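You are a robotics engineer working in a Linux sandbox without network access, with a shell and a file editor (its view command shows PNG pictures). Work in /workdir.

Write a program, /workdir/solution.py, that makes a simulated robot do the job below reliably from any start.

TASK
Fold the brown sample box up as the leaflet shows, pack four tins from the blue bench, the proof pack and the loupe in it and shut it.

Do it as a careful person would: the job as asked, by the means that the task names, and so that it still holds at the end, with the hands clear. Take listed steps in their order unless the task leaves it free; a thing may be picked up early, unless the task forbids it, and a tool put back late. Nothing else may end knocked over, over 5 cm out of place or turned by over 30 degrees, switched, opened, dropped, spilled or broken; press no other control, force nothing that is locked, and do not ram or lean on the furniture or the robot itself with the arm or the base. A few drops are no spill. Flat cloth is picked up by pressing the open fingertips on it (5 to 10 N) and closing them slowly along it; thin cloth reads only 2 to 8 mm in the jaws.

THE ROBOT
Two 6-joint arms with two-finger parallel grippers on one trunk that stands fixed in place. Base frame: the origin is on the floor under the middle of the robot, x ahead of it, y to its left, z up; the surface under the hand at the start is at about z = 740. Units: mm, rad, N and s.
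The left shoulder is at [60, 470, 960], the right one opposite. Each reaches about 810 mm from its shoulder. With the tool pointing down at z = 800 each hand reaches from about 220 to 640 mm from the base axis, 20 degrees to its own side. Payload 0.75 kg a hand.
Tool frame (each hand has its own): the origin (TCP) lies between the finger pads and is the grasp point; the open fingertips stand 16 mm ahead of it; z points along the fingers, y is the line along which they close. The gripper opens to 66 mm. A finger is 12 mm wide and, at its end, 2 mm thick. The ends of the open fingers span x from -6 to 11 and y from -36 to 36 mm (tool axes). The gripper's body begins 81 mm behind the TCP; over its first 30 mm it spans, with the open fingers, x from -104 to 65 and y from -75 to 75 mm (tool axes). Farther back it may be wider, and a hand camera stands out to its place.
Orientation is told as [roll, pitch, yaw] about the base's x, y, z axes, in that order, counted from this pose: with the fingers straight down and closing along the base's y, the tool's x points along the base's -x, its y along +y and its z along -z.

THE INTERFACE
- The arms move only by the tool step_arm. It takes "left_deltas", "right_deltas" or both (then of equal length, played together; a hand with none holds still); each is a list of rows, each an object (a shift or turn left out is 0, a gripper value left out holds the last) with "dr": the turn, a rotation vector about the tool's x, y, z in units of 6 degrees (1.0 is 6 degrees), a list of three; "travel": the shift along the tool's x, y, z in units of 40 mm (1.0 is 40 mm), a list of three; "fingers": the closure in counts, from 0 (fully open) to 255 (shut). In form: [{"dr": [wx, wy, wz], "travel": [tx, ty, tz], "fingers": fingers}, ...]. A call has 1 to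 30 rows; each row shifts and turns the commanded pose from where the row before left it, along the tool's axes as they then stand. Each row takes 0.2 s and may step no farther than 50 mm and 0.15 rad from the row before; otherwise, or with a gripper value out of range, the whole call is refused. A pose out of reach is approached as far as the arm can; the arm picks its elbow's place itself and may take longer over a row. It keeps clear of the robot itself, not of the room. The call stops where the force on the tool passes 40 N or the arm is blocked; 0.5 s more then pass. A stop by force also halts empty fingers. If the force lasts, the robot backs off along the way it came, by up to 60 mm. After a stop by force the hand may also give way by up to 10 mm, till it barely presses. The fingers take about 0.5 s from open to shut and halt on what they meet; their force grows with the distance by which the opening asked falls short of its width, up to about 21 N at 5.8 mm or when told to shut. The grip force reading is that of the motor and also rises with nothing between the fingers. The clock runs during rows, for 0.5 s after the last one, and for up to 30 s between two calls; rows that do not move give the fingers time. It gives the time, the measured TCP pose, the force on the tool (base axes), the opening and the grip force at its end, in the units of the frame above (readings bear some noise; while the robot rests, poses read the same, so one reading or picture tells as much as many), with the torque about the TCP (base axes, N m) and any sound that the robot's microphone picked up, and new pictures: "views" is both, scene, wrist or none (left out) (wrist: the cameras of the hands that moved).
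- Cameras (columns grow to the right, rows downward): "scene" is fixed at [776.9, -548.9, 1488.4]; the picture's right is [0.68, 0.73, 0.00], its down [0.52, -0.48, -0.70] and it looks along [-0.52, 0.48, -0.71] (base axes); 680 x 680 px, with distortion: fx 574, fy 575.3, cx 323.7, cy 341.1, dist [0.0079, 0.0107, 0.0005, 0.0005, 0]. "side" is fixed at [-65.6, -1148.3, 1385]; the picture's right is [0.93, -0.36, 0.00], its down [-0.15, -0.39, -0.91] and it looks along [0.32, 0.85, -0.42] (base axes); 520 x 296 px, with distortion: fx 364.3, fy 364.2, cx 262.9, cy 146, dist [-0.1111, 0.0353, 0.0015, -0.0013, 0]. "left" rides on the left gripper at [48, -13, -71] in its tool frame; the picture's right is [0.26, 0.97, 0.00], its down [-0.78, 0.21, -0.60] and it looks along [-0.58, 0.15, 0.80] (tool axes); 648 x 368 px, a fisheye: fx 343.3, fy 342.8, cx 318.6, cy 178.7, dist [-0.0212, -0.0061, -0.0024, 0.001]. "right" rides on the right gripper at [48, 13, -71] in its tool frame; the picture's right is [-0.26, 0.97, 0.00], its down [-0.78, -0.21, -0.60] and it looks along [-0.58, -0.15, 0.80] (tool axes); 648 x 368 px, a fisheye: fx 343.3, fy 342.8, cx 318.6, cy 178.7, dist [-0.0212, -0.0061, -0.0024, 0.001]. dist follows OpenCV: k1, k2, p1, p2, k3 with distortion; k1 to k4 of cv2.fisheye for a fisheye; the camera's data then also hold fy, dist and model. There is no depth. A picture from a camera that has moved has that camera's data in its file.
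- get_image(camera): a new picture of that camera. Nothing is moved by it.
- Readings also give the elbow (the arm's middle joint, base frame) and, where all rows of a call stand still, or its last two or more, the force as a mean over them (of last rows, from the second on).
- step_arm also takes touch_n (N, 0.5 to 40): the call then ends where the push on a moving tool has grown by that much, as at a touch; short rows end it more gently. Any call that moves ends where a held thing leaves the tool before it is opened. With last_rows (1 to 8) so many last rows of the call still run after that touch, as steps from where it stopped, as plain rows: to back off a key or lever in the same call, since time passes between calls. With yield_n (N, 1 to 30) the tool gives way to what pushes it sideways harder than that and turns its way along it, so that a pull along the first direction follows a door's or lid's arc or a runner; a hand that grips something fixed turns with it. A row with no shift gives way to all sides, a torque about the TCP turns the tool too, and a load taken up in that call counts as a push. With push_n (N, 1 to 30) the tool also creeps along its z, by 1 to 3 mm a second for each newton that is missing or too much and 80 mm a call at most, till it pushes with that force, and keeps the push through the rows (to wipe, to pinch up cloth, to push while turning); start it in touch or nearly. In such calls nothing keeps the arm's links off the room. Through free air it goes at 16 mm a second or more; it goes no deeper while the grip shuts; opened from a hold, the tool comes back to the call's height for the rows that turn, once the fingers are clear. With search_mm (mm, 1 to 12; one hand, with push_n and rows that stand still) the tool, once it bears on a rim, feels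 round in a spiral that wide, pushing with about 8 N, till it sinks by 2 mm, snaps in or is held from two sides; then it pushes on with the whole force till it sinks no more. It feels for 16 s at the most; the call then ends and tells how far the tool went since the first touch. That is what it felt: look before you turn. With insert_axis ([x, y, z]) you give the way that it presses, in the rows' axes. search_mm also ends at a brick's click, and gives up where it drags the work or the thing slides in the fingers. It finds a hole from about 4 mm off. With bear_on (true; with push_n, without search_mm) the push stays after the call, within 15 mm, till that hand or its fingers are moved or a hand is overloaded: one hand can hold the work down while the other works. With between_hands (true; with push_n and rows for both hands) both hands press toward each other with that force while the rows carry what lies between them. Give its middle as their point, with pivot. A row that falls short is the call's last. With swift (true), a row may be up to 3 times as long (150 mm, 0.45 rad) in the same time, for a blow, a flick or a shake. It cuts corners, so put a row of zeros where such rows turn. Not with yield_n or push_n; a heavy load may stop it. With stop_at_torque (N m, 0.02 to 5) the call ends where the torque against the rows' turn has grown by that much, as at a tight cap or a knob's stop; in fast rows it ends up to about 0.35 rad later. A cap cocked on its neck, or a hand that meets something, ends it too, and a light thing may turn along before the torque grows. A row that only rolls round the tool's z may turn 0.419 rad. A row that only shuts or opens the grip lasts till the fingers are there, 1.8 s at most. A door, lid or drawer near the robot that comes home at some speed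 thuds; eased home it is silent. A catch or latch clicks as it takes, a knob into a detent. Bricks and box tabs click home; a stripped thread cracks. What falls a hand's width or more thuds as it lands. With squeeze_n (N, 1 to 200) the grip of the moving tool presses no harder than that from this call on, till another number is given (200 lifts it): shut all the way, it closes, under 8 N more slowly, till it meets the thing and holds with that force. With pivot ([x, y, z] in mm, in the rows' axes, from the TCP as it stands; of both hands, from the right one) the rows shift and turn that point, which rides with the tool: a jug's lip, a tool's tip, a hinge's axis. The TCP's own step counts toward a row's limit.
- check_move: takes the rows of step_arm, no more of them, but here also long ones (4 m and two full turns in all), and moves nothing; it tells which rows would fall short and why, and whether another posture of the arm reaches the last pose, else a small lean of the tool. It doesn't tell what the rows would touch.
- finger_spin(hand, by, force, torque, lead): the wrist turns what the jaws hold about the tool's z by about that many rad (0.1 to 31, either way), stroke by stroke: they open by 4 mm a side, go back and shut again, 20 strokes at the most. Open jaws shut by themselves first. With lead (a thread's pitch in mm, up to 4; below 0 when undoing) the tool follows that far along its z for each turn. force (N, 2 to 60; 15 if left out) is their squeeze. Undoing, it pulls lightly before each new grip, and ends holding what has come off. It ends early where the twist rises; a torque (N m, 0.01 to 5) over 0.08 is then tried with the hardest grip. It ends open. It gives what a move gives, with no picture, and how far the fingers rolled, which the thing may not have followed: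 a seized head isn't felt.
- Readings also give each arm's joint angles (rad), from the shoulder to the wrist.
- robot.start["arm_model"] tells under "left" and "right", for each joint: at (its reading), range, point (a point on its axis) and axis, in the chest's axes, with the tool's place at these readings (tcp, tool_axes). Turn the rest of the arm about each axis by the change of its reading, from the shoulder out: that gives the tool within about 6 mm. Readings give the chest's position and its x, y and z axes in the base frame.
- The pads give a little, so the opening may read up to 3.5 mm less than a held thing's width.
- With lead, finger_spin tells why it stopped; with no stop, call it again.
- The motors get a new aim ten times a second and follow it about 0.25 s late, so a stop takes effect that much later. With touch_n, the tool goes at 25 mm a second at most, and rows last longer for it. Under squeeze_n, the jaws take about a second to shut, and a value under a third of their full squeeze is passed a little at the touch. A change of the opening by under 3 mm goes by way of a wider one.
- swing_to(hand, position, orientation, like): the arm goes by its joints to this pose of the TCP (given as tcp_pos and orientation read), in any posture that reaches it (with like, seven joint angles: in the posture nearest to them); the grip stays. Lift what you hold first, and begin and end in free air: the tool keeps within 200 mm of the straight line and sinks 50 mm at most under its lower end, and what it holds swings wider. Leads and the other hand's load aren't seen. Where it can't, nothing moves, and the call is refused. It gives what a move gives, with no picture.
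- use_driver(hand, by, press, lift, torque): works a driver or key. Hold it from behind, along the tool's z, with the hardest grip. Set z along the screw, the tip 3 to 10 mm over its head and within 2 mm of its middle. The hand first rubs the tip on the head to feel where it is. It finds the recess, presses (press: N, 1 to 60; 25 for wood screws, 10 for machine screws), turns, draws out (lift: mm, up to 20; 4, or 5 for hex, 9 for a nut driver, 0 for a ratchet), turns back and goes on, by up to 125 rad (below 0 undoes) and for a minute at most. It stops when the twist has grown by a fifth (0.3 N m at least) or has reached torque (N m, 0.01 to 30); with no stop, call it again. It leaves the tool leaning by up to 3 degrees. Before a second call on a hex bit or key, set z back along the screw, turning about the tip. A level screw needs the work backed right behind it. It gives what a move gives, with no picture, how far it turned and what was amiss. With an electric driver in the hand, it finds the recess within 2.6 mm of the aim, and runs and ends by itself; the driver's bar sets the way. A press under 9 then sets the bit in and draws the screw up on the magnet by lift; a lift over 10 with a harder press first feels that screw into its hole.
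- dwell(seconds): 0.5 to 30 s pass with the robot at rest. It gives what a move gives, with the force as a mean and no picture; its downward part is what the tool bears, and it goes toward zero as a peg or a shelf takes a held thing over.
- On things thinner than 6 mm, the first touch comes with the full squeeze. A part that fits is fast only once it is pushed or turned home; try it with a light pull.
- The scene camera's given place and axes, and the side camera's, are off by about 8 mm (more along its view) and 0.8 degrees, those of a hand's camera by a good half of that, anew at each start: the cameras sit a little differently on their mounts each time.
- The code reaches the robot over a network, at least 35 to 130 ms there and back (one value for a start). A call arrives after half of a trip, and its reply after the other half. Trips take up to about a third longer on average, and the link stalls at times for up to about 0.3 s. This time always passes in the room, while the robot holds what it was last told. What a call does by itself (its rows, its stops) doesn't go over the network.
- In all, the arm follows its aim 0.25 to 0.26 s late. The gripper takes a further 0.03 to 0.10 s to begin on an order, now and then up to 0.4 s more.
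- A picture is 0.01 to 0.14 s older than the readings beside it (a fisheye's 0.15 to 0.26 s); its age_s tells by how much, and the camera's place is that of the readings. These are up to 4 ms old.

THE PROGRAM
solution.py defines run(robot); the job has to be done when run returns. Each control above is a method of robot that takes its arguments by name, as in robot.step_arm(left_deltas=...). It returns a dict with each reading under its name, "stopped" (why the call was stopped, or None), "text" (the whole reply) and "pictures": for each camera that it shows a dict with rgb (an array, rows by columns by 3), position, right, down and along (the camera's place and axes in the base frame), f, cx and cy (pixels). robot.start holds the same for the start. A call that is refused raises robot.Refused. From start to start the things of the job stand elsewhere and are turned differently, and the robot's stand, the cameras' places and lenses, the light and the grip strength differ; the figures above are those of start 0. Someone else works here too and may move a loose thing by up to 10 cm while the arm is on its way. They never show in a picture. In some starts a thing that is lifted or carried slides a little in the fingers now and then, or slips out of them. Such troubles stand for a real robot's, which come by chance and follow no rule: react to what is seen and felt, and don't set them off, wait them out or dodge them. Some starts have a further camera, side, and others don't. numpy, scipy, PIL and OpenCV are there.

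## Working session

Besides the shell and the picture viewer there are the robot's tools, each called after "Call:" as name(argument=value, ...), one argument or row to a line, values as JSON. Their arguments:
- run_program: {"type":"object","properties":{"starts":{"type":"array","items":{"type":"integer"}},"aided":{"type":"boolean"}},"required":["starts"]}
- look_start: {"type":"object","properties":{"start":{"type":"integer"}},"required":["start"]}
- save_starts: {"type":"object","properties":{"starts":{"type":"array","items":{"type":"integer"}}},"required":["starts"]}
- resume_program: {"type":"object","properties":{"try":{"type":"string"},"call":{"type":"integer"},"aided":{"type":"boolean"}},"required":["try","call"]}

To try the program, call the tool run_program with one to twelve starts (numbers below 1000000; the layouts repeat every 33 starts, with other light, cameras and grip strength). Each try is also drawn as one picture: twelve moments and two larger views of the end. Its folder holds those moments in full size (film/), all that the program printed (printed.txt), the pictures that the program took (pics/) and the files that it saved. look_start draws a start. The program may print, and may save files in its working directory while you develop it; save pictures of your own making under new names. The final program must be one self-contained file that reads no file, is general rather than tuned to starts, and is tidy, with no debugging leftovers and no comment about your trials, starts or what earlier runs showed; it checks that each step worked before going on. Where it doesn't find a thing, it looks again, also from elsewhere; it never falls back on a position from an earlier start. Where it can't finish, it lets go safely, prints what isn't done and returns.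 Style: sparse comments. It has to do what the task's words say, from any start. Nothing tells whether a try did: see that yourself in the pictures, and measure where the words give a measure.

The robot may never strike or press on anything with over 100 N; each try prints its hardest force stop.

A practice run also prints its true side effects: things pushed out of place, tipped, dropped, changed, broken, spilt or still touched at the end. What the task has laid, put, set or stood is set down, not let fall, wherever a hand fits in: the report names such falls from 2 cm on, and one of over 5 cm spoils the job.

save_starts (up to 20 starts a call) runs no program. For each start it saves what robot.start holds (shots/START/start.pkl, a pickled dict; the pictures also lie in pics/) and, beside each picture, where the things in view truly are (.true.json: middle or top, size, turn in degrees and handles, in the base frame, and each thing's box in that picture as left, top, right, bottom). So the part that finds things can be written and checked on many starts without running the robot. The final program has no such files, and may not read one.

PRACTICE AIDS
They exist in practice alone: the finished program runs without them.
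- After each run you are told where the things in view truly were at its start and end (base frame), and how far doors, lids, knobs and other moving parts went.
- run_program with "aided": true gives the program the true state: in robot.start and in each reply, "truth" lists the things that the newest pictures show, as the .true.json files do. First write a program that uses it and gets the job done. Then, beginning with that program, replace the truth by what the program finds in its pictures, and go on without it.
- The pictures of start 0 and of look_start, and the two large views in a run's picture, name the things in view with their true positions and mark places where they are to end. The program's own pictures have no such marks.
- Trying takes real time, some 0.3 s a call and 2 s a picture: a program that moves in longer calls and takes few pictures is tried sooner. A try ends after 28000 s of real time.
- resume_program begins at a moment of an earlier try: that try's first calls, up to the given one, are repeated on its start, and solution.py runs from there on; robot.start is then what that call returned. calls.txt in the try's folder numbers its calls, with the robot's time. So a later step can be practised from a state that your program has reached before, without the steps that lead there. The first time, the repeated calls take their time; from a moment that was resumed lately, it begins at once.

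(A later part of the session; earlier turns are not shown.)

```bash
cd /workdir; mkdir -p view; cat > mont.py <<'E'
import sys,cv2,numpy as np
def mont(ims,cols,out,scale=1):
    h=max(i.shape[0] for i in ims);w=max(i.shape[1] for i in ims)
    rows=(len(ims)+cols-1)//cols
    M=np.zeros((rows*h,cols*w,3),np.uint8)
    for k,i in enumerate(ims):
        M[k//cols*h:k//cols*h+i.shape[0],k%cols*w:k%cols*w+i.shape[1]]=i
    if scale!=1: M=cv2.resize(M,None,fx=scale,fy=scale,interpolation=cv2.INTER_AREA if scale<1 else cv2.INTER_CUBIC)
    cv2.imwrite(out,M)
if __name__=='__main__':
    mont([cv2.imread(f) for f in sys.argv[4:]],int(sys.argv[2]),sys.argv[1],float(sys.argv[3]))
E
python3 mont.py view/a.png 4 0.7 shots/{0..11}/pics/000_scene.png
python3 mont.py view/b.png 1 2.2 shots/0/pics/000_scene.png
python3 - <<'E'
import json,glob,pickle
for s in range(33):
    T={}
    for f in glob.glob(f'shots/{s}/pics/*.true.json'):
        for t in json.load(open(f))['things']:
            T[(t['name'],tuple(t.get('centre',t.get('top'))))]=t
    d=pickle.load(open(f'shots/{s}/start.pkl','rb'))
    print(s,d['pictures']['scene']['position'],d['pictures']['side']['position'],d['chest position'],d['left_tcp_pos'],d['right_tcp_pos'])
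    for k,t in T.items():
        if 'moves' not in t: print('    ',k,t['size'],t['yaw'])
E
```

```text
0 [ 776.9 -548.9 1488.4] [  -65.6 -1148.3  1385. ] [-0.0, 0.1, 960.0] [348.3, 54.3, 996.5] [391.6, -266.9, 1043.3]
     ('brown sample box', (365.0, -95.0, 741.0)) [193.0, 163.0, 3.0] -15.0
     ('tin', (272.0, -375.0, 749.0)) [43.0, 43.0, 19.0] -65.0
     ('brown sample box inside', (365.0, -93.0, 743.0)) [166.0, 126.0] -15.0
     ('tin', (366.0, 284.0, 749.0)) [43.0, 43.0, 19.0] -168.0
     ('tin', (504.0, 264.0, 749.0)) [43.0, 43.0, 19.0] -177.0
     ('tin', (528.0, -269.0, 749.0)) [43.0, 43.0, 19.0] 114.0
     ('proof pack', (374.0, -395.0, 749.0)) [55.0, 40.0, 18.0] -131.0
     ('loupe', (298.0, 236.0, 749.0)) [40.0, 40.0, 19.0] -70.0
1 [-301.   867.4 2064.7] [  52.4 -913.1 1152.1] [0.0, -0.3, 960.0] [348.3, 51.0, 996.5] [443.6, -339.9, 985.7]
     ('brown sample box', (375.0, -132.0, 741.0)) [193.0, 163.0, 3.0] 1.0
     ('tin', (449.0, -370.0, 749.0)) [43.0, 43.0, 19.0] 19.0
     ('brown sample box inside', (375.0, -130.0, 743.0)) [166.0, 126.0] 1.0
     ('tin', (448.0, 247.0, 749.0)) [43.0, 43.0, 19.0] -13.0
     ('tin', (377.0, -361.0, 749.0)) [43.0, 43.0, 19.0] 73.0
     ('tin', (561.0, 218.0, 749.0)) [43.0, 43.0, 19.0] 127.0
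     ('proof pack', (320.0, -445.0, 749.0)) [55.0, 40.0, 18.0] 138.0
     ('loupe', (319.0, 249.0, 749.0)) [40.0, 40.0, 19.0] -85.0
2 [-205.2 -457.2 1386.7] [  94.4  683.8 1177.3] [0.0, 0.1, 960.0] [349.6, 41.7, 994.2] [342.2, -319.3, 1008.2]
     ('brown sample box', (408.0, -155.0, 741.0)) [193.0, 163.0, 3.0] 12.0
     ('tin', (461.0, -379.0, 749.0)) [43.0, 43.0, 19.0] 87.0
     ('brown sample box inside', (407.0, -153.0, 743.0)) [166.0, 126.0] 12.0
     ('tin', (566.0, 175.0, 749.0)) [43.0, 43.0, 19.0] 107.0
     ('tin', (488.0, 224.0, 749.0)) [43.0, 43.0, 19.0] 70.0
     ('tin', (540.0, -393.0, 749.0)) [43.0, 43.0, 19.0] -76.0
     ('proof pack', (336.0, -404.0, 749.0)) [55.0, 40.0, 18.0] 86.0
     ('loupe', (338.0, 214.0, 749.0)) [40.0, 40.0, 19.0] 172.0
3 [ 756.3 -422.3 1619.3] [ 203.1 -877.1 1155.5] [0.0, -0.0, 960.2] [327.0, 132.5, 1046.9] [307.3, -173.6, 1075.5]
     ('brown sample box', (401.0, -100.0, 741.0)) [193.0, 163.0, 3.0] -7.0
     ('tin', (353.0, 257.0, 749.0)) [43.0, 43.0, 19.0] -160.0
     ('brown sample box inside', (401.0, -98.0, 743.0)) [166.0, 126.0] -7.0
     ('tin', (328.0, -355.0, 749.0)) [43.0, 43.0, 19.0] -96.0
     ('tin', (481.0, 353.0, 749.0)) [43.0, 43.0, 19.0] -58.0
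     ('tin', (575.0, -290.0, 749.0)) [43.0, 43.0, 19.0] -62.0
     ('proof pack', (475.0, -388.0, 749.0)) [55.0, 40.0, 18.0] -69.0
     ('loupe', (435.0, 276.0, 749.0)) [40.0, 40.0, 19.0] 3.0
4 [ 156.2 -609.6 1472.6] [ 120.7  804.6 1256. ] [-0.1, -0.0, 960.1] [274.7, 91.0, 1066.9] [313.5, -163.2, 1068.1]
     ('brown sample box', (478.0, -78.0, 741.0)) [193.0, 163.0, 3.0] 17.0
     ('tin', (621.0, 284.0, 749.0)) [43.0, 43.0, 19.0] -37.0
     ('brown sample box inside', (478.0, -76.0, 743.0)) [166.0, 126.0] 17.0
     ('tin', (306.0, -177.0, 749.0)) [43.0, 43.0, 19.0] -115.0
     ('tin', (549.0, -310.0, 749.0)) [43.0, 43.0, 19.0] -103.0
     ('tin', (361.0, 309.0, 749.0)) [43.0, 43.0, 19.0] -89.0
     ('proof pack', (386.0, -289.0, 749.0)) [55.0, 40.0, 18.0] -155.0
     ('loupe', (433.0, 379.0, 749.0)) [40.0, 40.0, 19.0] 171.0
5 [ 341.4 -569.5 1564.4] [ 222.7 -829.3 1035.7] [0.0, 0.1, 960.0] [353.3, 295.9, 998.1] [284.3, -49.5, 1070.8]
     ('brown sample box', (344.0, 69.0, 741.0)) [193.0, 163.0, 3.0] -27.0
     ('tin', (412.0, -143.0, 749.0)) [43.0, 43.0, 19.0] 97.0
     ('brown sample box inside', (344.0, 70.0, 743.0)) [166.0, 126.0] -27.0
     ('tin', (535.0, 429.0, 749.0)) [43.0, 43.0, 19.0] 126.0
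     ('tin', (482.0, -208.0, 749.0)) [43.0, 43.0, 19.0] -85.0
     ('tin', (290.0, 405.0, 749.0)) [43.0, 43.0, 19.0] 49.0
     ('proof pack', (305.0, -250.0, 749.0)) [55.0, 40.0, 18.0] -128.0
     ('loupe', (433.0, 431.0, 749.0)) [40.0, 40.0, 19.0] -152.0
6 [ 261.5 -627.1 1388.2] [   27.8 -1453.8  1228.2] [-0.0, -0.0, 960.0] [330.0, 255.4, 1065.8] [349.2, -39.9, 982.9]
     ('brown sample box', (395.0, 62.0, 741.0)) [193.0, 163.0, 3.0] -11.0
     ('tin', (561.0, 471.0, 749.0)) [43.0, 43.0, 19.0] 85.0
     ('brown sample box inside', (395.0, 63.0, 743.0)) [166.0, 126.0] -11.0
     ('tin', (488.0, 460.0, 749.0)) [43.0, 43.0, 19.0] -28.0
     ('tin', (361.0, -196.0, 749.0)) [43.0, 43.0, 19.0] 87.0
     ('tin', (554.0, -180.0, 749.0)) [43.0, 43.0, 19.0] -7.0
     ('proof pack', (437.0, -245.0, 749.0)) [55.0, 40.0, 18.0] 16.0
     ('loupe', (391.0, 459.0, 749.0)) [40.0, 40.0, 19.0] 125.0
7 [ -35.3 1111.3 1537.3] [ 903.2 -614.6 1189.8] [-0.2, 0.0, 960.1] [351.4, 225.6, 976.2] [329.5, -124.5, 1048.5]
     ('brown sample box', (403.0, -23.0, 741.0)) [193.0, 163.0, 3.0] 16.0
     ('tin', (531.0, 291.0, 749.0)) [43.0, 43.0, 19.0] 142.0
     ('brown sample box inside', (403.0, -22.0, 743.0)) [166.0, 126.0] 16.0
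     ('tin', (420.0, 329.0, 749.0)) [43.0, 43.0, 19.0] -118.0
     ('tin', (304.0, -222.0, 749.0)) [43.0, 43.0, 19.0] 82.0
     ('tin', (470.0, -241.0, 749.0)) [43.0, 43.0, 19.0] -42.0
     ('proof pack', (541.0, -270.0, 749.0)) [55.0, 40.0, 18.0] -94.0
     ('loupe', (323.0, 421.0, 749.0)) [40.0, 40.0, 19.0] -98.0
8 [ 646.7 -536.6 1574.5] [ 243.8 -813.1 1158.9] [0.1, 0.1, 960.0] [362.6, 206.2, 991.6] [331.3, -118.5, 1007.0]
     ('brown sample box', (436.0, 38.0, 741.0)) [193.0, 163.0, 3.0] -1.0
     ('tin', (524.0, -239.0, 749.0)) [43.0, 43.0, 19.0] -79.0
     ('brown sample box inside', (436.0, 40.0, 743.0)) [166.0, 126.0] -1.0
     ('tin', (450.0, -227.0, 749.0)) [43.0, 43.0, 19.0] -77.0
     ('tin', (379.0, 419.0, 749.0)) [43.0, 43.0, 19.0] -120.0
     ('tin', (461.0, 431.0, 749.0)) [43.0, 43.0, 19.0] -23.0
     ('proof pack', (374.0, -276.0, 749.0)) [55.0, 40.0, 18.0] 5.0
     ('loupe', (685.0, 339.0, 749.0)) [40.0, 40.0, 19.0] 85.0
9 [ 518.3 -704.  1368.2] [  34.8 1217.4 1238.4] [0.1, -0.2, 959.9] [448.9, 292.5, 997.5] [344.4, -73.9, 981.8]
     ('brown sample box', (402.0, 24.0, 741.0)) [193.0, 163.0, 3.0] -34.0
     ('tin', (539.0, -272.0, 749.0)) [43.0, 43.0, 19.0] 26.0
     ('brown sample box inside', (403.0, 25.0, 743.0)) [166.0, 126.0] -34.0
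     ('tin', (515.0, 409.0, 749.0)) [43.0, 43.0, 19.0] -36.0
     ('tin', (302.0, 278.0, 749.0)) [43.0, 43.0, 19.0] -175.0
     ('tin', (278.0, -181.0, 749.0)) [43.0, 43.0, 19.0] -61.0
     ('proof pack', (293.0, -299.0, 749.0)) [55.0, 40.0, 18.0] 29.0
     ('loupe', (285.0, 373.0, 749.0)) [40.0, 40.0, 19.0] -5.0
10 [ 221.5 -529.1 1607. ] [  321.7 -1154.3  1329.8] [0.1, -0.1, 959.9] [399.6, 256.6, 986.8] [331.2, -120.2, 988.9]
     ('brown sample box', (436.0, 19.0, 741.0)) [193.0, 163.0, 3.0] 29.0
     ('tin', (389.0, -225.0, 749.0)) [43.0, 43.0, 19.0] -172.0
     ('brown sample box inside', (435.0, 20.0, 743.0)) [166.0, 126.0] 29.0
     ('tin', (566.0, -263.0, 749.0)) [43.0, 43.0, 19.0] -61.0
     ('tin', (309.0, 397.0, 749.0)) [43.0, 43.0, 19.0] -81.0
     ('tin', (565.0, 314.0, 749.0)) [43.0, 43.0, 19.0] -72.0
     ('proof pack', (404.0, -308.0, 749.0)) [55.0, 40.0, 18.0] 78.0
     ('loupe', (406.0, 395.0, 749.0)) [40.0, 40.0, 19.0] -40.0
11 [ 748.2 -282.9 1612.8] [  61.5 -764.2 1141.4] [0.0, 0.1, 960.1] [328.7, 127.2, 1022.0] [320.2, -148.6, 1058.8]
     ('brown sample box', (426.0, -23.0, 741.0)) [193.0, 163.0, 3.0] 12.0
     ('tin', (287.0, -208.0, 749.0)) [43.0, 43.0, 19.0] -165.0
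     ('brown sample box inside', (425.0, -22.0, 743.0)) [166.0, 126.0] 12.0
     ('tin', (501.0, 380.0, 749.0)) [43.0, 43.0, 19.0] 176.0
     ('tin', (336.0, 400.0, 749.0)) [43.0, 43.0, 19.0] -159.0
     ('tin', (391.0, -278.0, 749.0)) [43.0, 43.0, 19.0] 81.0
     ('proof pack', (535.0, -269.0, 749.0)) [55.0, 40.0, 18.0] -69.0
     ('loupe', (561.0, 234.0, 749.0)) [40.0, 40.0, 19.0] -39.0
12 [ 116.8  732.8 1474.1] [ 117.9 1306.7 1116. ] [-0.1, 0.1, 960.1] [350.6, 227.2, 999.0] [350.9, -35.0, 976.4]
     ('brown sample box', (403.0, 58.0, 741.0)) [193.0, 163.0, 3.0] -4.0
     ('tin', (356.0, 454.0, 749.0)) [43.0, 43.0, 19.0] 130.0
     ('brown sample box inside', (403.0, 60.0, 743.0)) [166.0, 126.0] -4.0
     ('tin', (455.0, 487.0, 749.0)) [43.0, 43.0, 19.0] -124.0
     ('tin', (346.0, -216.0, 749.0)) [43.0, 43.0, 19.0] -84.0
     ('tin', (536.0, -143.0, 749.0)) [43.0, 43.0, 19.0] -111.0
     ('proof pack', (456.0, -172.0, 749.0)) [55.0, 40.0, 18.0] 94.0
     ('loupe', (518.0, 411.0, 749.0)) [40.0, 40.0, 19.0] -50.0
13 [-423.7  647.9 2194.7] [ 263.1 -907.3 1106.4] [0.0, -0.1, 960.1] [337.5, 101.7, 1035.2] [375.5, -180.3, 1013.0]
     ('brown sample box', (421.0, -56.0, 741.0)) [193.0, 163.0, 3.0] 17.0
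     ('tin', (491.0, -318.0, 749.0)) [43.0, 43.0, 19.0] 19.0
     ('brown sample box inside', (421.0, -54.0, 743.0)) [166.0, 126.0] 17.0
     ('tin', (400.0, -405.0, 749.0)) [43.0, 43.0, 19.0] 118.0
     ('tin', (529.0, 277.0, 749.0)) [43.0, 43.0, 19.0] -127.0
     ('tin', (369.0, 352.0, 749.0)) [43.0, 43.0, 19.0] -92.0
     ('proof pack', (287.0, -257.0, 749.0)) [55.0, 40.0, 18.0] 149.0
     ('loupe', (288.0, 303.0, 749.0)) [40.0, 40.0, 19.0] 40.0
14 [-224.5  722.  1704.7] [  20.5 1168.3 1112.5] [-0.1, -0.1, 959.9] [424.1, 231.8, 976.6] [373.3, -184.9, 1004.8]
     ('brown sample box', (407.0, -69.0, 741.0)) [193.0, 163.0, 3.0] -13.0
     ('tin', (337.0, 352.0, 749.0)) [43.0, 43.0, 19.0] -23.0
     ('brown sample box inside', (407.0, -67.0, 743.0)) [166.0, 126.0] -13.0
     ('tin', (374.0, -312.0, 749.0)) [43.0, 43.0, 19.0] 44.0
     ('tin', (595.0, 328.0, 749.0)) [43.0, 43.0, 19.0] 92.0
     ('tin', (578.0, -182.0, 749.0)) [43.0, 43.0, 19.0] 164.0
     ('proof pack', (457.0, -313.0, 749.0)) [55.0, 40.0, 18.0] -156.0
     ('loupe', (494.0, 315.0, 749.0)) [40.0, 40.0, 19.0] 31.0
15 [ 215.4 -719.2 1402.8] [   64.9 -1556.5  1312.8] [-0.0, 0.1, 960.0] [371.4, 190.5, 981.5] [335.2, -108.8, 1020.1]
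     ('brown sample box', (392.0, -34.0, 741.0)) [193.0, 163.0, 3.0] 11.0
     ('tin', (380.0, -249.0, 749.0)) [43.0, 43.0, 19.0] 96.0
     ('brown sample box inside', (391.0, -32.0, 743.0)) [166.0, 126.0] 11.0
     ('tin', (325.0, 342.0, 749.0)) [43.0, 43.0, 19.0] 44.0
     ('tin', (430.0, 363.0, 749.0)) [43.0, 43.0, 19.0] -28.0
     ('tin', (573.0, -216.0, 749.0)) [43.0, 43.0, 19.0] 139.0
     ('proof pack', (373.0, -324.0, 749.0)) [55.0, 40.0, 18.0] 125.0
     ('loupe', (573.0, 353.0, 749.0)) [40.0, 40.0, 19.0] 126.0
16 [ 207.8  716.9 1916. ] [ 187.   809.6 1262.4] [0.1, 0.0, 959.9] [400.8, 113.8, 968.4] [311.1, -167.4, 1065.6]
     ('brown sample box', (423.0, -80.0, 741.0)) [193.0, 163.0, 3.0] -4.0
     ('tin', (582.0, -312.0, 749.0)) [43.0, 43.0, 19.0] 145.0
     ('brown sample box inside', (423.0, -78.0, 743.0)) [166.0, 126.0] -4.0
     ('tin', (467.0, 363.0, 749.0)) [43.0, 43.0, 19.0] 9.0
     ('tin', (335.0, 287.0, 749.0)) [43.0, 43.0, 19.0] 63.0
     ('tin', (369.0, -359.0, 749.0)) [43.0, 43.0, 19.0] -8.0
     ('proof pack', (495.0, -331.0, 749.0)) [55.0, 40.0, 18.0] 78.0
     ('loupe', (588.0, 229.0, 749.0)) [40.0, 40.0, 19.0] 152.0
17 [ 413.4 -810.4 1442.1] [  359.5 -1666.7  1386.3] [0.1, -0.0, 959.9] [338.8, 98.4, 1026.8] [357.1, -216.1, 1047.5]
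     ('brown sample box', (398.0, -122.0, 741.0)) [193.0, 163.0, 3.0] -6.0
     ('tin', (322.0, -345.0, 749.0)) [43.0, 43.0, 19.0] -80.0
     ('brown sample box inside', (398.0, -121.0, 743.0)) [166.0, 126.0] -6.0
     ('tin', (513.0, 227.0, 749.0)) [43.0, 43.0, 19.0] -86.0
     ('tin', (359.0, 280.0, 749.0)) [43.0, 43.0, 19.0] -176.0
     ('tin', (610.0, -427.0, 749.0)) [43.0, 43.0, 19.0] 117.0
     ('proof pack', (546.0, -341.0, 749.0)) [55.0, 40.0, 18.0] 50.0
     ('loupe', (424.0, 268.0, 749.0)) [40.0, 40.0, 19.0] -111.0
18 [ -88.1  756.1 2271. ] [ 130.3 1052.8 1408.4] [0.0, -0.1, 960.0] [348.6, 48.5, 978.4] [427.2, -307.7, 980.1]
     ('brown sample box', (428.0, -139.0, 741.0)) [193.0, 163.0, 3.0] 21.0
     ('tin', (578.0, -367.0, 749.0)) [43.0, 43.0, 19.0] 93.0
     ('brown sample box inside', (427.0, -138.0, 743.0)) [166.0, 126.0] 21.0
     ('tin', (303.0, -449.0, 749.0)) [43.0, 43.0, 19.0] -114.0
     ('tin', (546.0, 106.0, 749.0)) [43.0, 43.0, 19.0] 69.0
     ('tin', (327.0, 226.0, 749.0)) [43.0, 43.0, 19.0] 141.0
     ('proof pack', (469.0, -414.0, 749.0)) [55.0, 40.0, 18.0] -82.0
     ('loupe', (502.0, 184.0, 749.0)) [40.0, 40.0, 19.0] -93.0
19 [-186.2 -587.5 1763. ] [ 117.6 -709.3 1048.9] [-0.1, 0.1, 960.1] [349.5, 229.3, 1037.7] [348.8, -42.0, 965.0]
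     ('brown sample box', (358.0, 60.0, 741.0)) [193.0, 163.0, 3.0] -27.0
     ('tin', (286.0, -179.0, 749.0)) [43.0, 43.0, 19.0] -71.0
     ('brown sample box inside', (359.0, 62.0, 743.0)) [166.0, 126.0] -27.0
     ('tin', (307.0, 417.0, 749.0)) [43.0, 43.0, 19.0] 166.0
     ('tin', (462.0, -210.0, 749.0)) [43.0, 43.0, 19.0] -80.0
     ('tin', (469.0, 504.0, 749.0)) [43.0, 43.0, 19.0] -92.0
     ('proof pack', (366.0, -188.0, 749.0)) [55.0, 40.0, 18.0] 73.0
     ('loupe', (449.0, 432.0, 749.0)) [40.0, 40.0, 19.0] -77.0
20 [ 350.8  864.9 1372.4] [ 103.9 -721.8 1131.7] [-0.2, -0.0, 960.1] [314.1, 162.1, 1049.4] [279.1, -72.3, 1065.7]
     ('brown sample box', (476.0, -22.0, 741.0)) [193.0, 163.0, 3.0] -7.0
     ('tin', (632.0, -251.0, 749.0)) [43.0, 43.0, 19.0] -47.0
     ('brown sample box inside', (477.0, -21.0, 743.0)) [166.0, 126.0] -7.0
     ('tin', (391.0, 330.0, 749.0)) [43.0, 43.0, 19.0] -139.0
     ('tin', (496.0, 389.0, 749.0)) [43.0, 43.0, 19.0] 113.0
     ('tin', (310.0, -238.0, 749.0)) [43.0, 43.0, 19.0] -164.0
     ('proof pack', (530.0, -261.0, 749.0)) [55.0, 40.0, 18.0] -64.0
     ('loupe', (389.0, 457.0, 749.0)) [40.0, 40.0, 19.0] 168.0
21 [ 884.8 -496.4 1490.4] [ 101.7 -762.4 1164. ] [0.0, 0.1, 960.0] [324.9, 138.0, 1009.6] [328.4, -128.5, 1046.3]
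     ('brown sample box', (460.0, -37.0, 741.0)) [193.0, 163.0, 3.0] -10.0
     ('tin', (620.0, 338.0, 749.0)) [43.0, 43.0, 19.0] 77.0
     ('brown sample box inside', (460.0, -36.0, 743.0)) [166.0, 126.0] -10.0
     ('tin', (432.0, 351.0, 749.0)) [43.0, 43.0, 19.0] -55.0
     ('tin', (618.0, -253.0, 749.0)) [43.0, 43.0, 19.0] -117.0
     ('tin', (433.0, -306.0, 749.0)) [43.0, 43.0, 19.0] -42.0
     ('proof pack', (590.0, -346.0, 749.0)) [55.0, 40.0, 18.0] 175.0
     ('loupe', (500.0, 316.0, 749.0)) [40.0, 40.0, 19.0] 173.0
22 [ 119.3  999.1 1502.5] [  49.7 -885.7 1135.8] [-0.1, 0.1, 960.0] [281.5, 64.3, 1062.1] [415.2, -323.9, 1058.7]
     ('brown sample box', (356.0, -171.0, 741.0)) [193.0, 163.0, 3.0] -8.0
     ('tin', (472.0, -370.0, 749.0)) [43.0, 43.0, 19.0] -177.0
     ('brown sample box inside', (356.0, -170.0, 743.0)) [166.0, 126.0] -8.0
     ('tin', (537.0, 209.0, 749.0)) [43.0, 43.0, 19.0] 0.0
     ('tin', (368.0, 218.0, 749.0)) [43.0, 43.0, 19.0] -88.0
     ('tin', (344.0, -429.0, 749.0)) [43.0, 43.0, 19.0] -59.0
     ('proof pack', (461.0, -458.0, 749.0)) [55.0, 40.0, 18.0] 10.0
     ('loupe', (372.0, 307.0, 749.0)) [40.0, 40.0, 19.0] -156.0
23 [ -60.1  611.3 1895.6] [  25.8 -761.5 1241.2] [-0.1, -0.2, 960.1] [321.2, 147.6, 1020.9] [355.9, -218.4, 1055.9]
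     ('brown sample box', (390.0, -80.0, 741.0)) [193.0, 163.0, 3.0] 3.0
     ('tin', (562.0, -249.0, 749.0)) [43.0, 43.0, 19.0] 82.0
     ('brown sample box inside', (390.0, -79.0, 743.0)) [166.0, 126.0] 3.0
     ('tin', (317.0, -328.0, 749.0)) [43.0, 43.0, 19.0] -14.0
     ('tin', (313.0, 316.0, 749.0)) [43.0, 43.0, 19.0] 24.0
     ('tin', (543.0, 310.0, 749.0)) [43.0, 43.0, 19.0] 123.0
     ('proof pack', (430.0, -308.0, 749.0)) [55.0, 40.0, 18.0] -167.0
     ('loupe', (435.0, 285.0, 749.0)) [40.0, 40.0, 19.0] 123.0
24 [-192.1 -313.6 1612.3] [ 412.7  927.3 1279.5] [-0.0, -0.1, 960.0] [328.2, 131.7, 1055.6] [361.9, -207.8, 1053.7]
     ('brown sample box', (358.0, -62.0, 741.0)) [193.0, 163.0, 3.0] -2.0
     ('tin', (462.0, -279.0, 749.0)) [43.0, 43.0, 19.0] -76.0
     ('brown sample box inside', (358.0, -60.0, 743.0)) [166.0, 126.0] -2.0
     ('tin', (549.0, -331.0, 749.0)) [43.0, 43.0, 19.0] 8.0
     ('tin', (270.0, 390.0, 749.0)) [43.0, 43.0, 19.0] 169.0
     ('tin', (610.0, 250.0, 749.0)) [43.0, 43.0, 19.0] -110.0
     ('proof pack', (386.0, -320.0, 749.0)) [55.0, 40.0, 18.0] 150.0
     ('loupe', (537.0, 337.0, 749.0)) [40.0, 40.0, 19.0] 175.0
25 [ 239.8  718.7 1446.4] [ 163.1 -781.1 1193.8] [0.2, 0.1, 959.9] [331.2, 121.6, 1020.8] [333.0, -116.0, 1045.9]
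     ('brown sample box', (407.0, -64.0, 741.0)) [193.0, 163.0, 3.0] -6.0
     ('tin', (430.0, 393.0, 749.0)) [43.0, 43.0, 19.0] 36.0
     ('brown sample box inside', (408.0, -62.0, 743.0)) [166.0, 126.0] -6.0
     ('tin', (531.0, -332.0, 749.0)) [43.0, 43.0, 19.0] -44.0
     ('tin', (374.0, -305.0, 749.0)) [43.0, 43.0, 19.0] -108.0
     ('tin', (551.0, 365.0, 749.0)) [43.0, 43.0, 19.0] 170.0
     ('proof pack', (456.0, -316.0, 749.0)) [55.0, 40.0, 18.0] -69.0
     ('loupe', (348.0, 290.0, 749.0)) [40.0, 40.0, 19.0] -139.0
26 [  62.5 -977.3 1557. ] [  72.5 1192.2 1169.7] [-0.1, -0.0, 959.9] [310.8, 168.5, 1056.3] [266.7, -110.0, 1065.6]
     ('brown sample box', (440.0, -27.0, 741.0)) [193.0, 163.0, 3.0] 15.0
     ('tin', (475.0, 384.0, 749.0)) [43.0, 43.0, 19.0] 40.0
     ('brown sample box inside', (440.0, -25.0, 743.0)) [166.0, 126.0] 15.0
     ('tin', (585.0, 270.0, 749.0)) [43.0, 43.0, 19.0] -21.0
     ('tin', (435.0, -344.0, 749.0)) [43.0, 43.0, 19.0] 178.0
     ('tin', (561.0, -333.0, 749.0)) [43.0, 43.0, 19.0] -159.0
     ('proof pack', (544.0, -261.0, 749.0)) [55.0, 40.0, 18.0] 166.0
     ('loupe', (369.0, 351.0, 749.0)) [40.0, 40.0, 19.0] 67.0
27 [ 250.  1084.4 1688. ] [ 354.2 1012.1 1095.5] [-0.1, -0.1, 960.1] [449.0, 325.9, 1010.8] [348.7, -46.1, 986.9]
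     ('brown sample box', (423.0, 84.0, 741.0)) [193.0, 163.0, 3.0] 0.0
     ('tin', (604.0, -103.0, 749.0)) [43.0, 43.0, 19.0] 104.0
     ('brown sample box inside', (423.0, 85.0, 743.0)) [166.0, 126.0] 0.0
     ('tin', (374.0, -194.0, 749.0)) [43.0, 43.0, 19.0] 58.0
     ('tin', (420.0, 426.0, 749.0)) [43.0, 43.0, 19.0] 139.0
     ('tin', (580.0, 398.0, 749.0)) [43.0, 43.0, 19.0] -49.0
     ('proof pack', (489.0, -158.0, 749.0)) [55.0, 40.0, 18.0] 63.0
     ('loupe', (578.0, 505.0, 749.0)) [40.0, 40.0, 19.0] 180.0
28 [ 137.6 1208.7 2079.1] [ 132.5 1251.6 1252.5] [0.0, 0.1, 960.2] [409.5, 249.4, 993.9] [343.9, -74.1, 990.1]
     ('brown sample box', (497.0, 35.0, 741.0)) [193.0, 163.0, 3.0] -13.0
     ('tin', (355.0, 345.0, 749.0)) [43.0, 43.0, 19.0] 75.0
     ('brown sample box inside', (498.0, 36.0, 743.0)) [166.0, 126.0] -13.0
     ('tin', (358.0, -219.0, 749.0)) [43.0, 43.0, 19.0] -2.0
     ('tin', (582.0, -286.0, 749.0)) [43.0, 43.0, 19.0] 20.0
     ('tin', (507.0, 405.0, 749.0)) [43.0, 43.0, 19.0] -74.0
     ('proof pack', (508.0, -221.0, 749.0)) [55.0, 40.0, 18.0] -85.0
     ('loupe', (357.0, 448.0, 749.0)) [40.0, 40.0, 19.0] 31.0
29 [  73.8 -723.3 1373.3] [ 252.4 1136.7 1173.2] [0.0, -0.0, 960.1] [341.4, 86.5, 997.1] [365.0, -202.7, 1035.3]
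     ('brown sample box', (403.0, -76.0, 741.0)) [193.0, 163.0, 3.0] -11.0
     ('tin', (451.0, 294.0, 749.0)) [43.0, 43.0, 19.0] 105.0
     ('brown sample box inside', (403.0, -75.0, 743.0)) [166.0, 126.0] -11.0
     ('tin', (458.0, -416.0, 749.0)) [43.0, 43.0, 19.0] -142.0
     ('tin', (344.0, -304.0, 749.0)) [43.0, 43.0, 19.0] -59.0
     ('tin', (549.0, 276.0, 749.0)) [43.0, 43.0, 19.0] 98.0
     ('proof pack', (535.0, -325.0, 749.0)) [55.0, 40.0, 18.0] 130.0
     ('loupe', (318.0, 310.0, 749.0)) [40.0, 40.0, 19.0] 109.0
30 [ 287.6  711.9 1398.8] [ 339.4 -817.  1207.1] [-0.0, -0.0, 960.1] [271.5, 98.0, 1063.8] [367.2, -197.3, 982.4]
     ('brown sample box', (350.0, -87.0, 741.0)) [193.0, 163.0, 3.0] -20.0
     ('tin', (528.0, 288.0, 749.0)) [43.0, 43.0, 19.0] -99.0
     ('brown sample box inside', (350.0, -86.0, 743.0)) [166.0, 126.0] -20.0
     ('tin', (381.0, 362.0, 749.0)) [43.0, 43.0, 19.0] -107.0
     ('tin', (535.0, -321.0, 749.0)) [43.0, 43.0, 19.0] 170.0
     ('tin', (287.0, -341.0, 749.0)) [43.0, 43.0, 19.0] 9.0
     ('proof pack', (397.0, -370.0, 749.0)) [55.0, 40.0, 18.0] 173.0
     ('loupe', (345.0, 274.0, 749.0)) [40.0, 40.0, 19.0] 163.0
31 [-220.3  591.3 1879.1] [  93.8 -867.7 1229.8] [0.1, 0.1, 960.0] [336.0, 106.0, 1003.6] [349.8, -228.2, 1042.7]
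     ('brown sample box', (371.0, -102.0, 741.0)) [193.0, 163.0, 3.0] 38.0
     ('tin', (414.0, -388.0, 749.0)) [43.0, 43.0, 19.0] 10.0
     ('brown sample box inside', (370.0, -100.0, 743.0)) [166.0, 126.0] 38.0
     ('tin', (586.0, -280.0, 749.0)) [43.0, 43.0, 19.0] -64.0
     ('tin', (460.0, 196.0, 749.0)) [43.0, 43.0, 19.0] 97.0
     ('tin', (295.0, 361.0, 749.0)) [43.0, 43.0, 19.0] -24.0
     ('proof pack', (327.0, -384.0, 749.0)) [55.0, 40.0, 18.0] -44.0
     ('loupe', (549.0, 306.0, 749.0)) [40.0, 40.0, 19.0] 30.0
32 [-485.9 -868.8 2258.6] [ 324.6  905.7 1228.2] [-0.0, 0.1, 960.0] [433.1, 302.4, 1006.0] [370.7, -652.1, 933.8]
     ('brown sample box', (442.0, 84.0, 741.0)) [193.0, 163.0, 3.0] 18.0
     ('tin', (360.0, -186.0, 749.0)) [43.0, 43.0, 19.0] -81.0
     ('brown sample box inside', (441.0, 86.0, 743.0)) [166.0, 126.0] 18.0
     ('tin', (589.0, 435.0, 749.0)) [43.0, 43.0, 19.0] 120.0
     ('tin', (373.0, 463.0, 749.0)) [43.0, 43.0, 19.0] 57.0
     ('tin', (583.0, -209.0, 749.0)) [43.0, 43.0, 19.0] 170.0
     ('proof pack', (459.0, -173.0, 749.0)) [55.0, 40.0, 18.0] 89.0
     ('loupe', (538.0, 351.0, 749.0)) [40.0, 40.0, 19.0] 28.0
```

View /workdir/view/a.png

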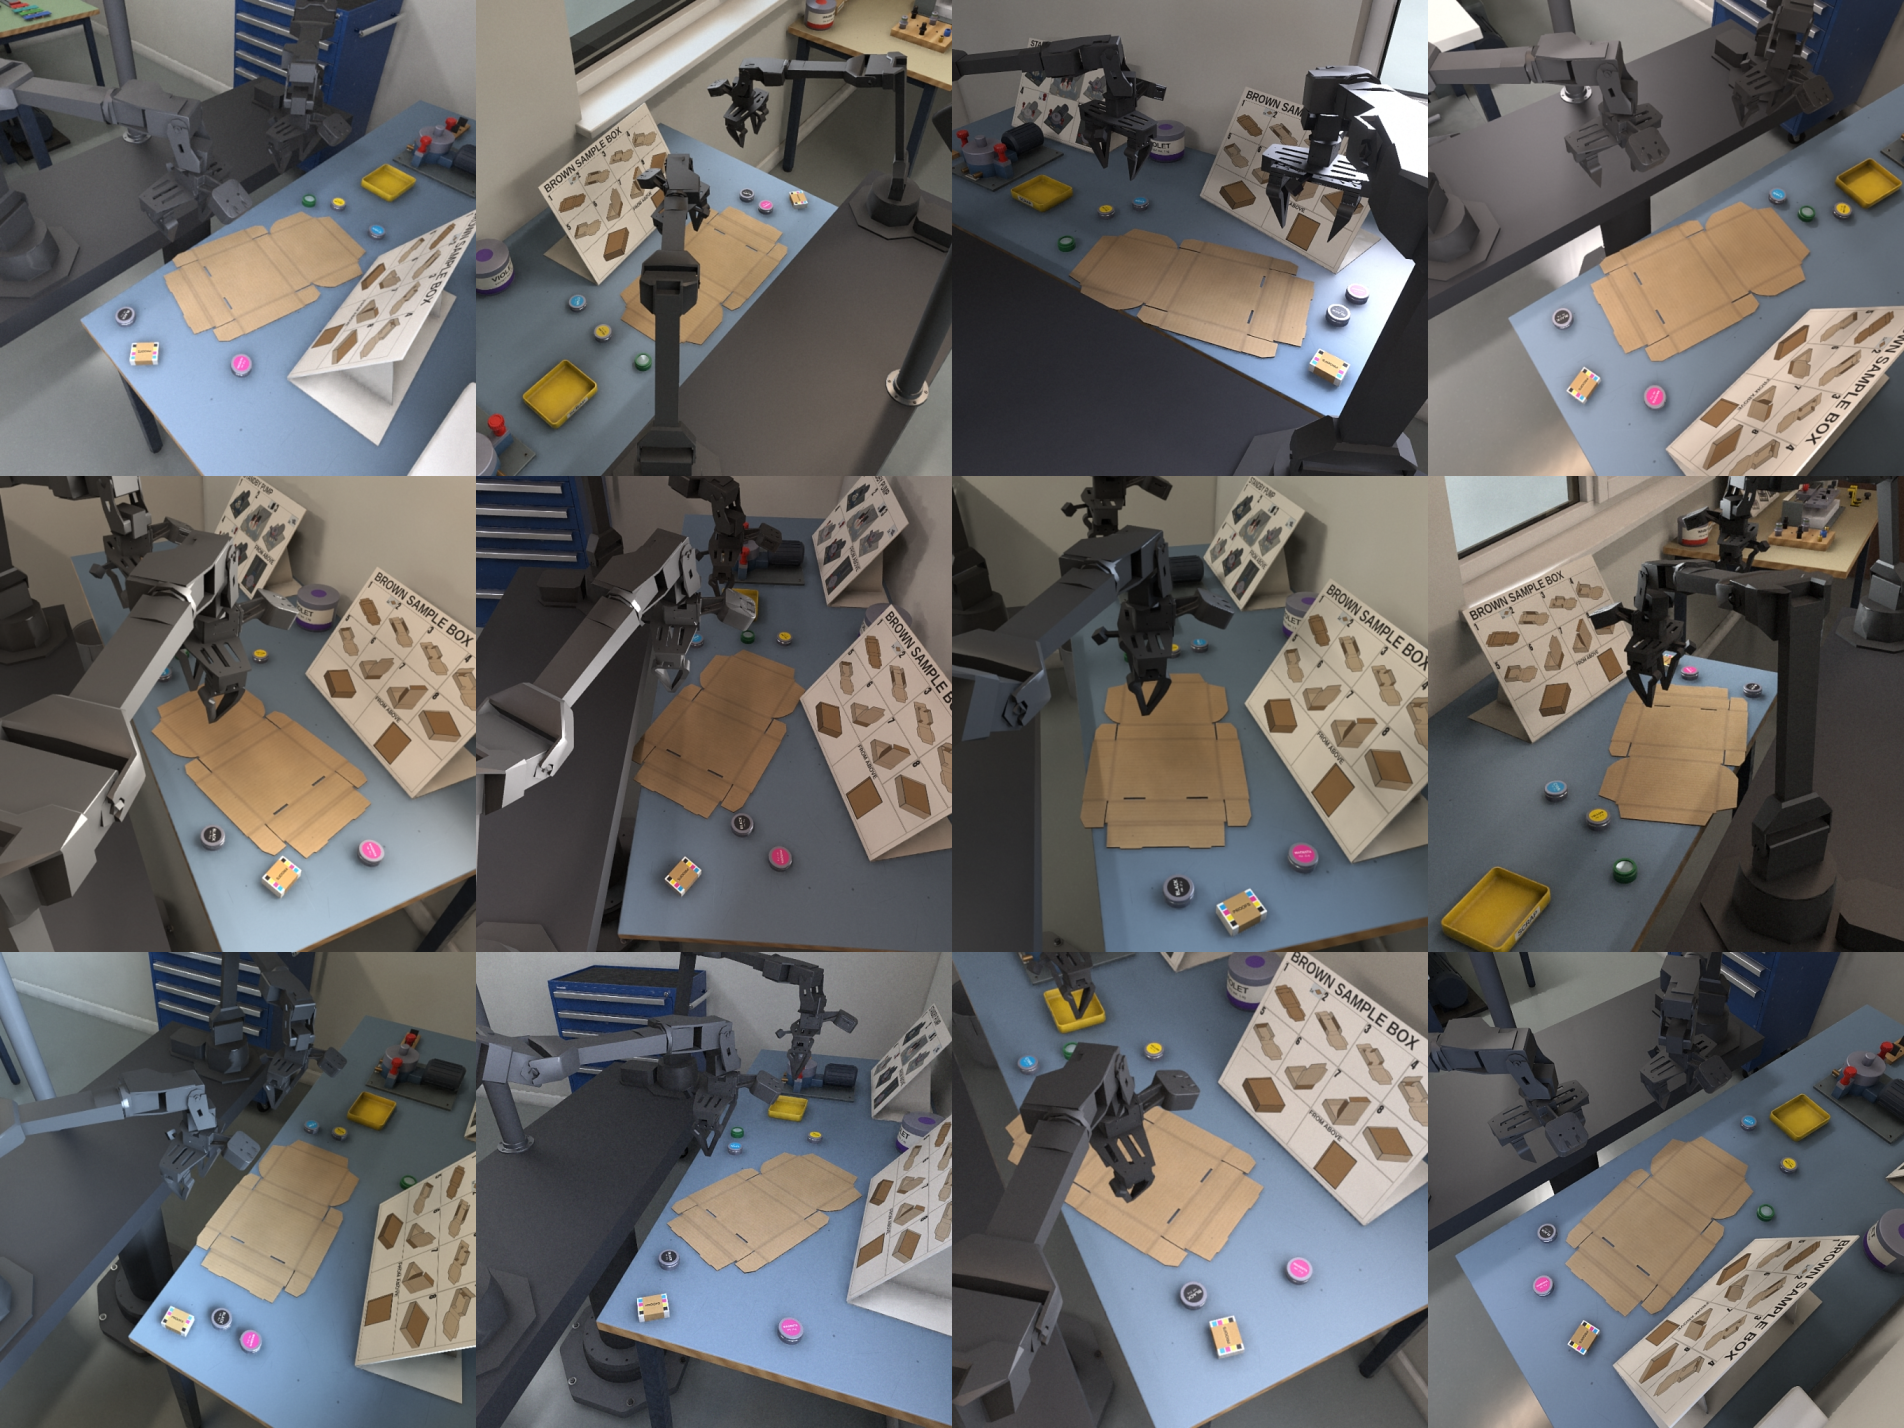

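View /workdir/view/b.png

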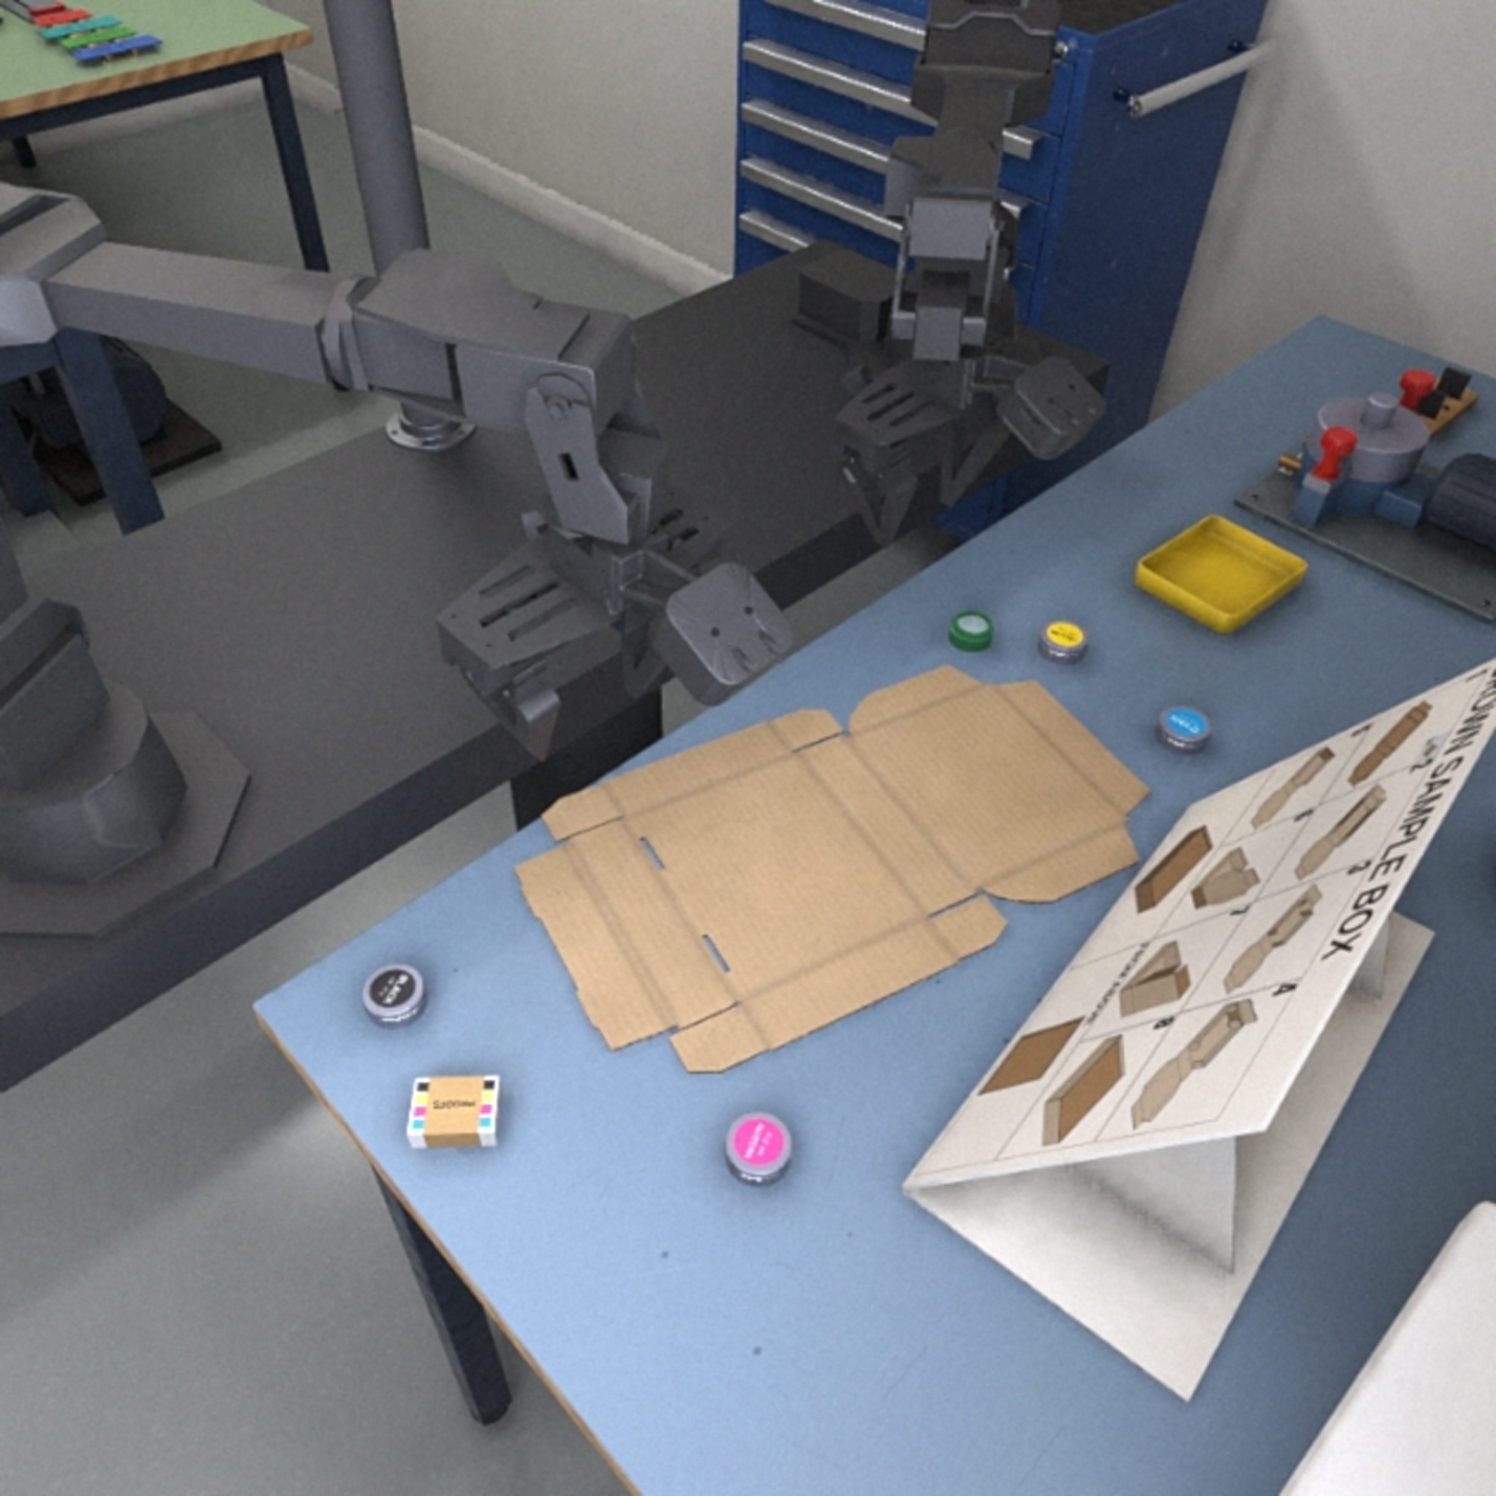

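```bash
cd /workdir; python3 mont.py view/a.png 5 0.55 shots/{12..32}/pics/000_scene.png
python3 - <<'E'
import json,glob,pickle
names={}
for s in range(33):
    for f in glob.glob(f'shots/{s}/pics/*.true.json'):
        for t in json.load(open(f))['things']:
            names.setdefault(t['name'],[]).append(s)
for n in names: print(n,len(set(names[n])))
for t in json.load(open('shots/27/pics/000_scene.true.json'))['things']: print(t)
E
```

```text
brown sample box 33
tin 33
brown sample box inside 33
proof pack 33
loupe 33
brown sample box back wall 27
brown sample box left back ear 19
brown sample box lid 30
brown sample box left lid wing 27
brown sample box left side 21
brown sample box lid flap 21
brown sample box right lid wing 12
brown sample box right back ear 7
brown sample box inner wall 18
brown sample box wall top 22
brown sample box right front ear 8
brown sample box front wall 24
brown sample box left front ear 23
brown sample box right side 5
{'name': 'brown sample box', 'centre': [423.0, 84.0, 741.0], 'size': [193.0, 163.0, 3.0], 'yaw': 0.0, 'tilt': 0, 'foot_top_z': [740.0, 743.0], 'box': [274, 336, 428, 433]}
{'name': 'tin', 'centre': [604.0, -103.0, 749.0], 'size': [43.0, 43.0, 19.0], 'yaw': 104.0, 'tilt': 0, 'foot_top_z': [740.0, 759.0], 'box': [252, 276, 276, 296]}
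{'name': 'brown sample box inside', 'top': [423.0, 85.0, 743.0], 'size': [166.0, 126.0], 'yaw': 0.0}
{'name': 'tin', 'centre': [374.0, -194.0, 749.0], 'size': [43.0, 43.0, 19.0], 'yaw': 58.0, 'tilt': 0, 'foot_top_z': [740.0, 759.0], 'box': [401, 257, 428, 281]}
{'name': 'tin', 'centre': [420.0, 426.0, 749.0], 'size': [43.0, 43.0, 19.0], 'yaw': 139.0, 'tilt': 0, 'foot_top_z': [740.0, 759.0], 'box': [283, 553, 321, 592]}
{'name': 'tin', 'centre': [580.0, 398.0, 749.0], 'size': [43.0, 43.0, 19.0], 'yaw': -49.0, 'tilt': 0, 'foot_top_z': [740.0, 759.0], 'box': [161, 511, 198, 549]}
{'name': 'proof pack', 'centre': [489.0, -158.0, 749.0], 'size': [55.0, 40.0, 18.0], 'yaw': 63.0, 'tilt': 0, 'foot_top_z': [740.0, 758.0], 'box': [324, 257, 362, 290]}
{'name': 'loupe', 'centre': [578.0, 505.0, 749.0], 'size': [40.0, 40.0, 19.0], 'yaw': 180.0, 'tilt': 0, 'foot_top_z': [740.0, 759.0], 'box': [133, 585, 169, 624]}
{'name': 'brown sample box left front ear', 'centre': [304.0, -22.0, 741.0], 'handles': [[313.0, -45.0, 741.0]], 'moves': 'turns', 'axis': [-1.0, 0.01, 0.0], 'pivot': [303.0, 6.0, 741.0], 'now': -0.0, 'shut_open': [90.0, 0.0], 'box': [430, 331, 459, 360]}
{'name': 'brown sample box wall top', 'centre': [422.0, -47.0, 741.0], 'moves': 'turns', 'axis': [-1.0, 0.01, 0.0], 'pivot': [422.0, -43.0, 741.0], 'now': -0.0, 'shut_open': [90.0, 0.0], 'box': [313, 315, 430, 334]}
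{'name': 'brown sample box front wall', 'centre': [423.0, -21.0, 741.0], 'moves': 'turns', 'axis': [-1.0, 0.01, 0.0], 'pivot': [423.0, 2.0, 741.0], 'now': -0.0, 'shut_open': [90.0, 0.0], 'box': [310, 317, 433, 354]}
{'name': 'brown sample box inner wall', 'centre': [422.0, -72.0, 741.0], 'handles': [[422.0, -86.0, 741.0]], 'moves': 'turns', 'axis': [-1.0, 0.01, 0.0], 'pivot': [422.0, -50.0, 741.0], 'now': 0.0, 'shut_open': [90.0, 0.0], 'box': [314, 298, 433, 332]}
{'name': 'brown sample box lid', 'centre': [425.0, 287.0, 741.0], 'moves': 'turns', 'axis': [1.0, -0.01, 0.0], 'pivot': [424.0, 210.0, 741.0], 'now': 0.0, 'shut_open': [90.0, 0.0], 'box': [237, 432, 404, 548]}
{'name': 'brown sample box lid flap', 'centre': [425.0, 381.0, 741.0], 'handles': [[425.0, 392.0, 741.0]], 'moves': 'turns', 'axis': [1.0, -0.01, 0.0], 'pivot': [425.0, 363.0, 741.0], 'now': 0.0, 'shut_open': [90.0, 0.0], 'box': [241, 521, 379, 570]}
{'name': 'brown sample box left side', 'centre': [304.0, 84.0, 741.0], 'moves': 'turns', 'axis': [0.01, 1.0, 0.0], 'pivot': [327.0, 84.0, 741.0], 'now': 0.0, 'shut_open': [90.0, 0.0], 'box': [412, 355, 457, 436]}
{'name': 'brown sample box right lid wing', 'centre': [534.0, 289.0, 741.0], 'handles': [[546.0, 299.0, 741.0]], 'moves': 'turns', 'axis': [-0.01, -1.0, 0.0], 'pivot': [517.0, 286.0, 741.0], 'now': 0.0, 'shut_open': [90.0, 0.0], 'box': [215, 435, 268, 516]}
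```

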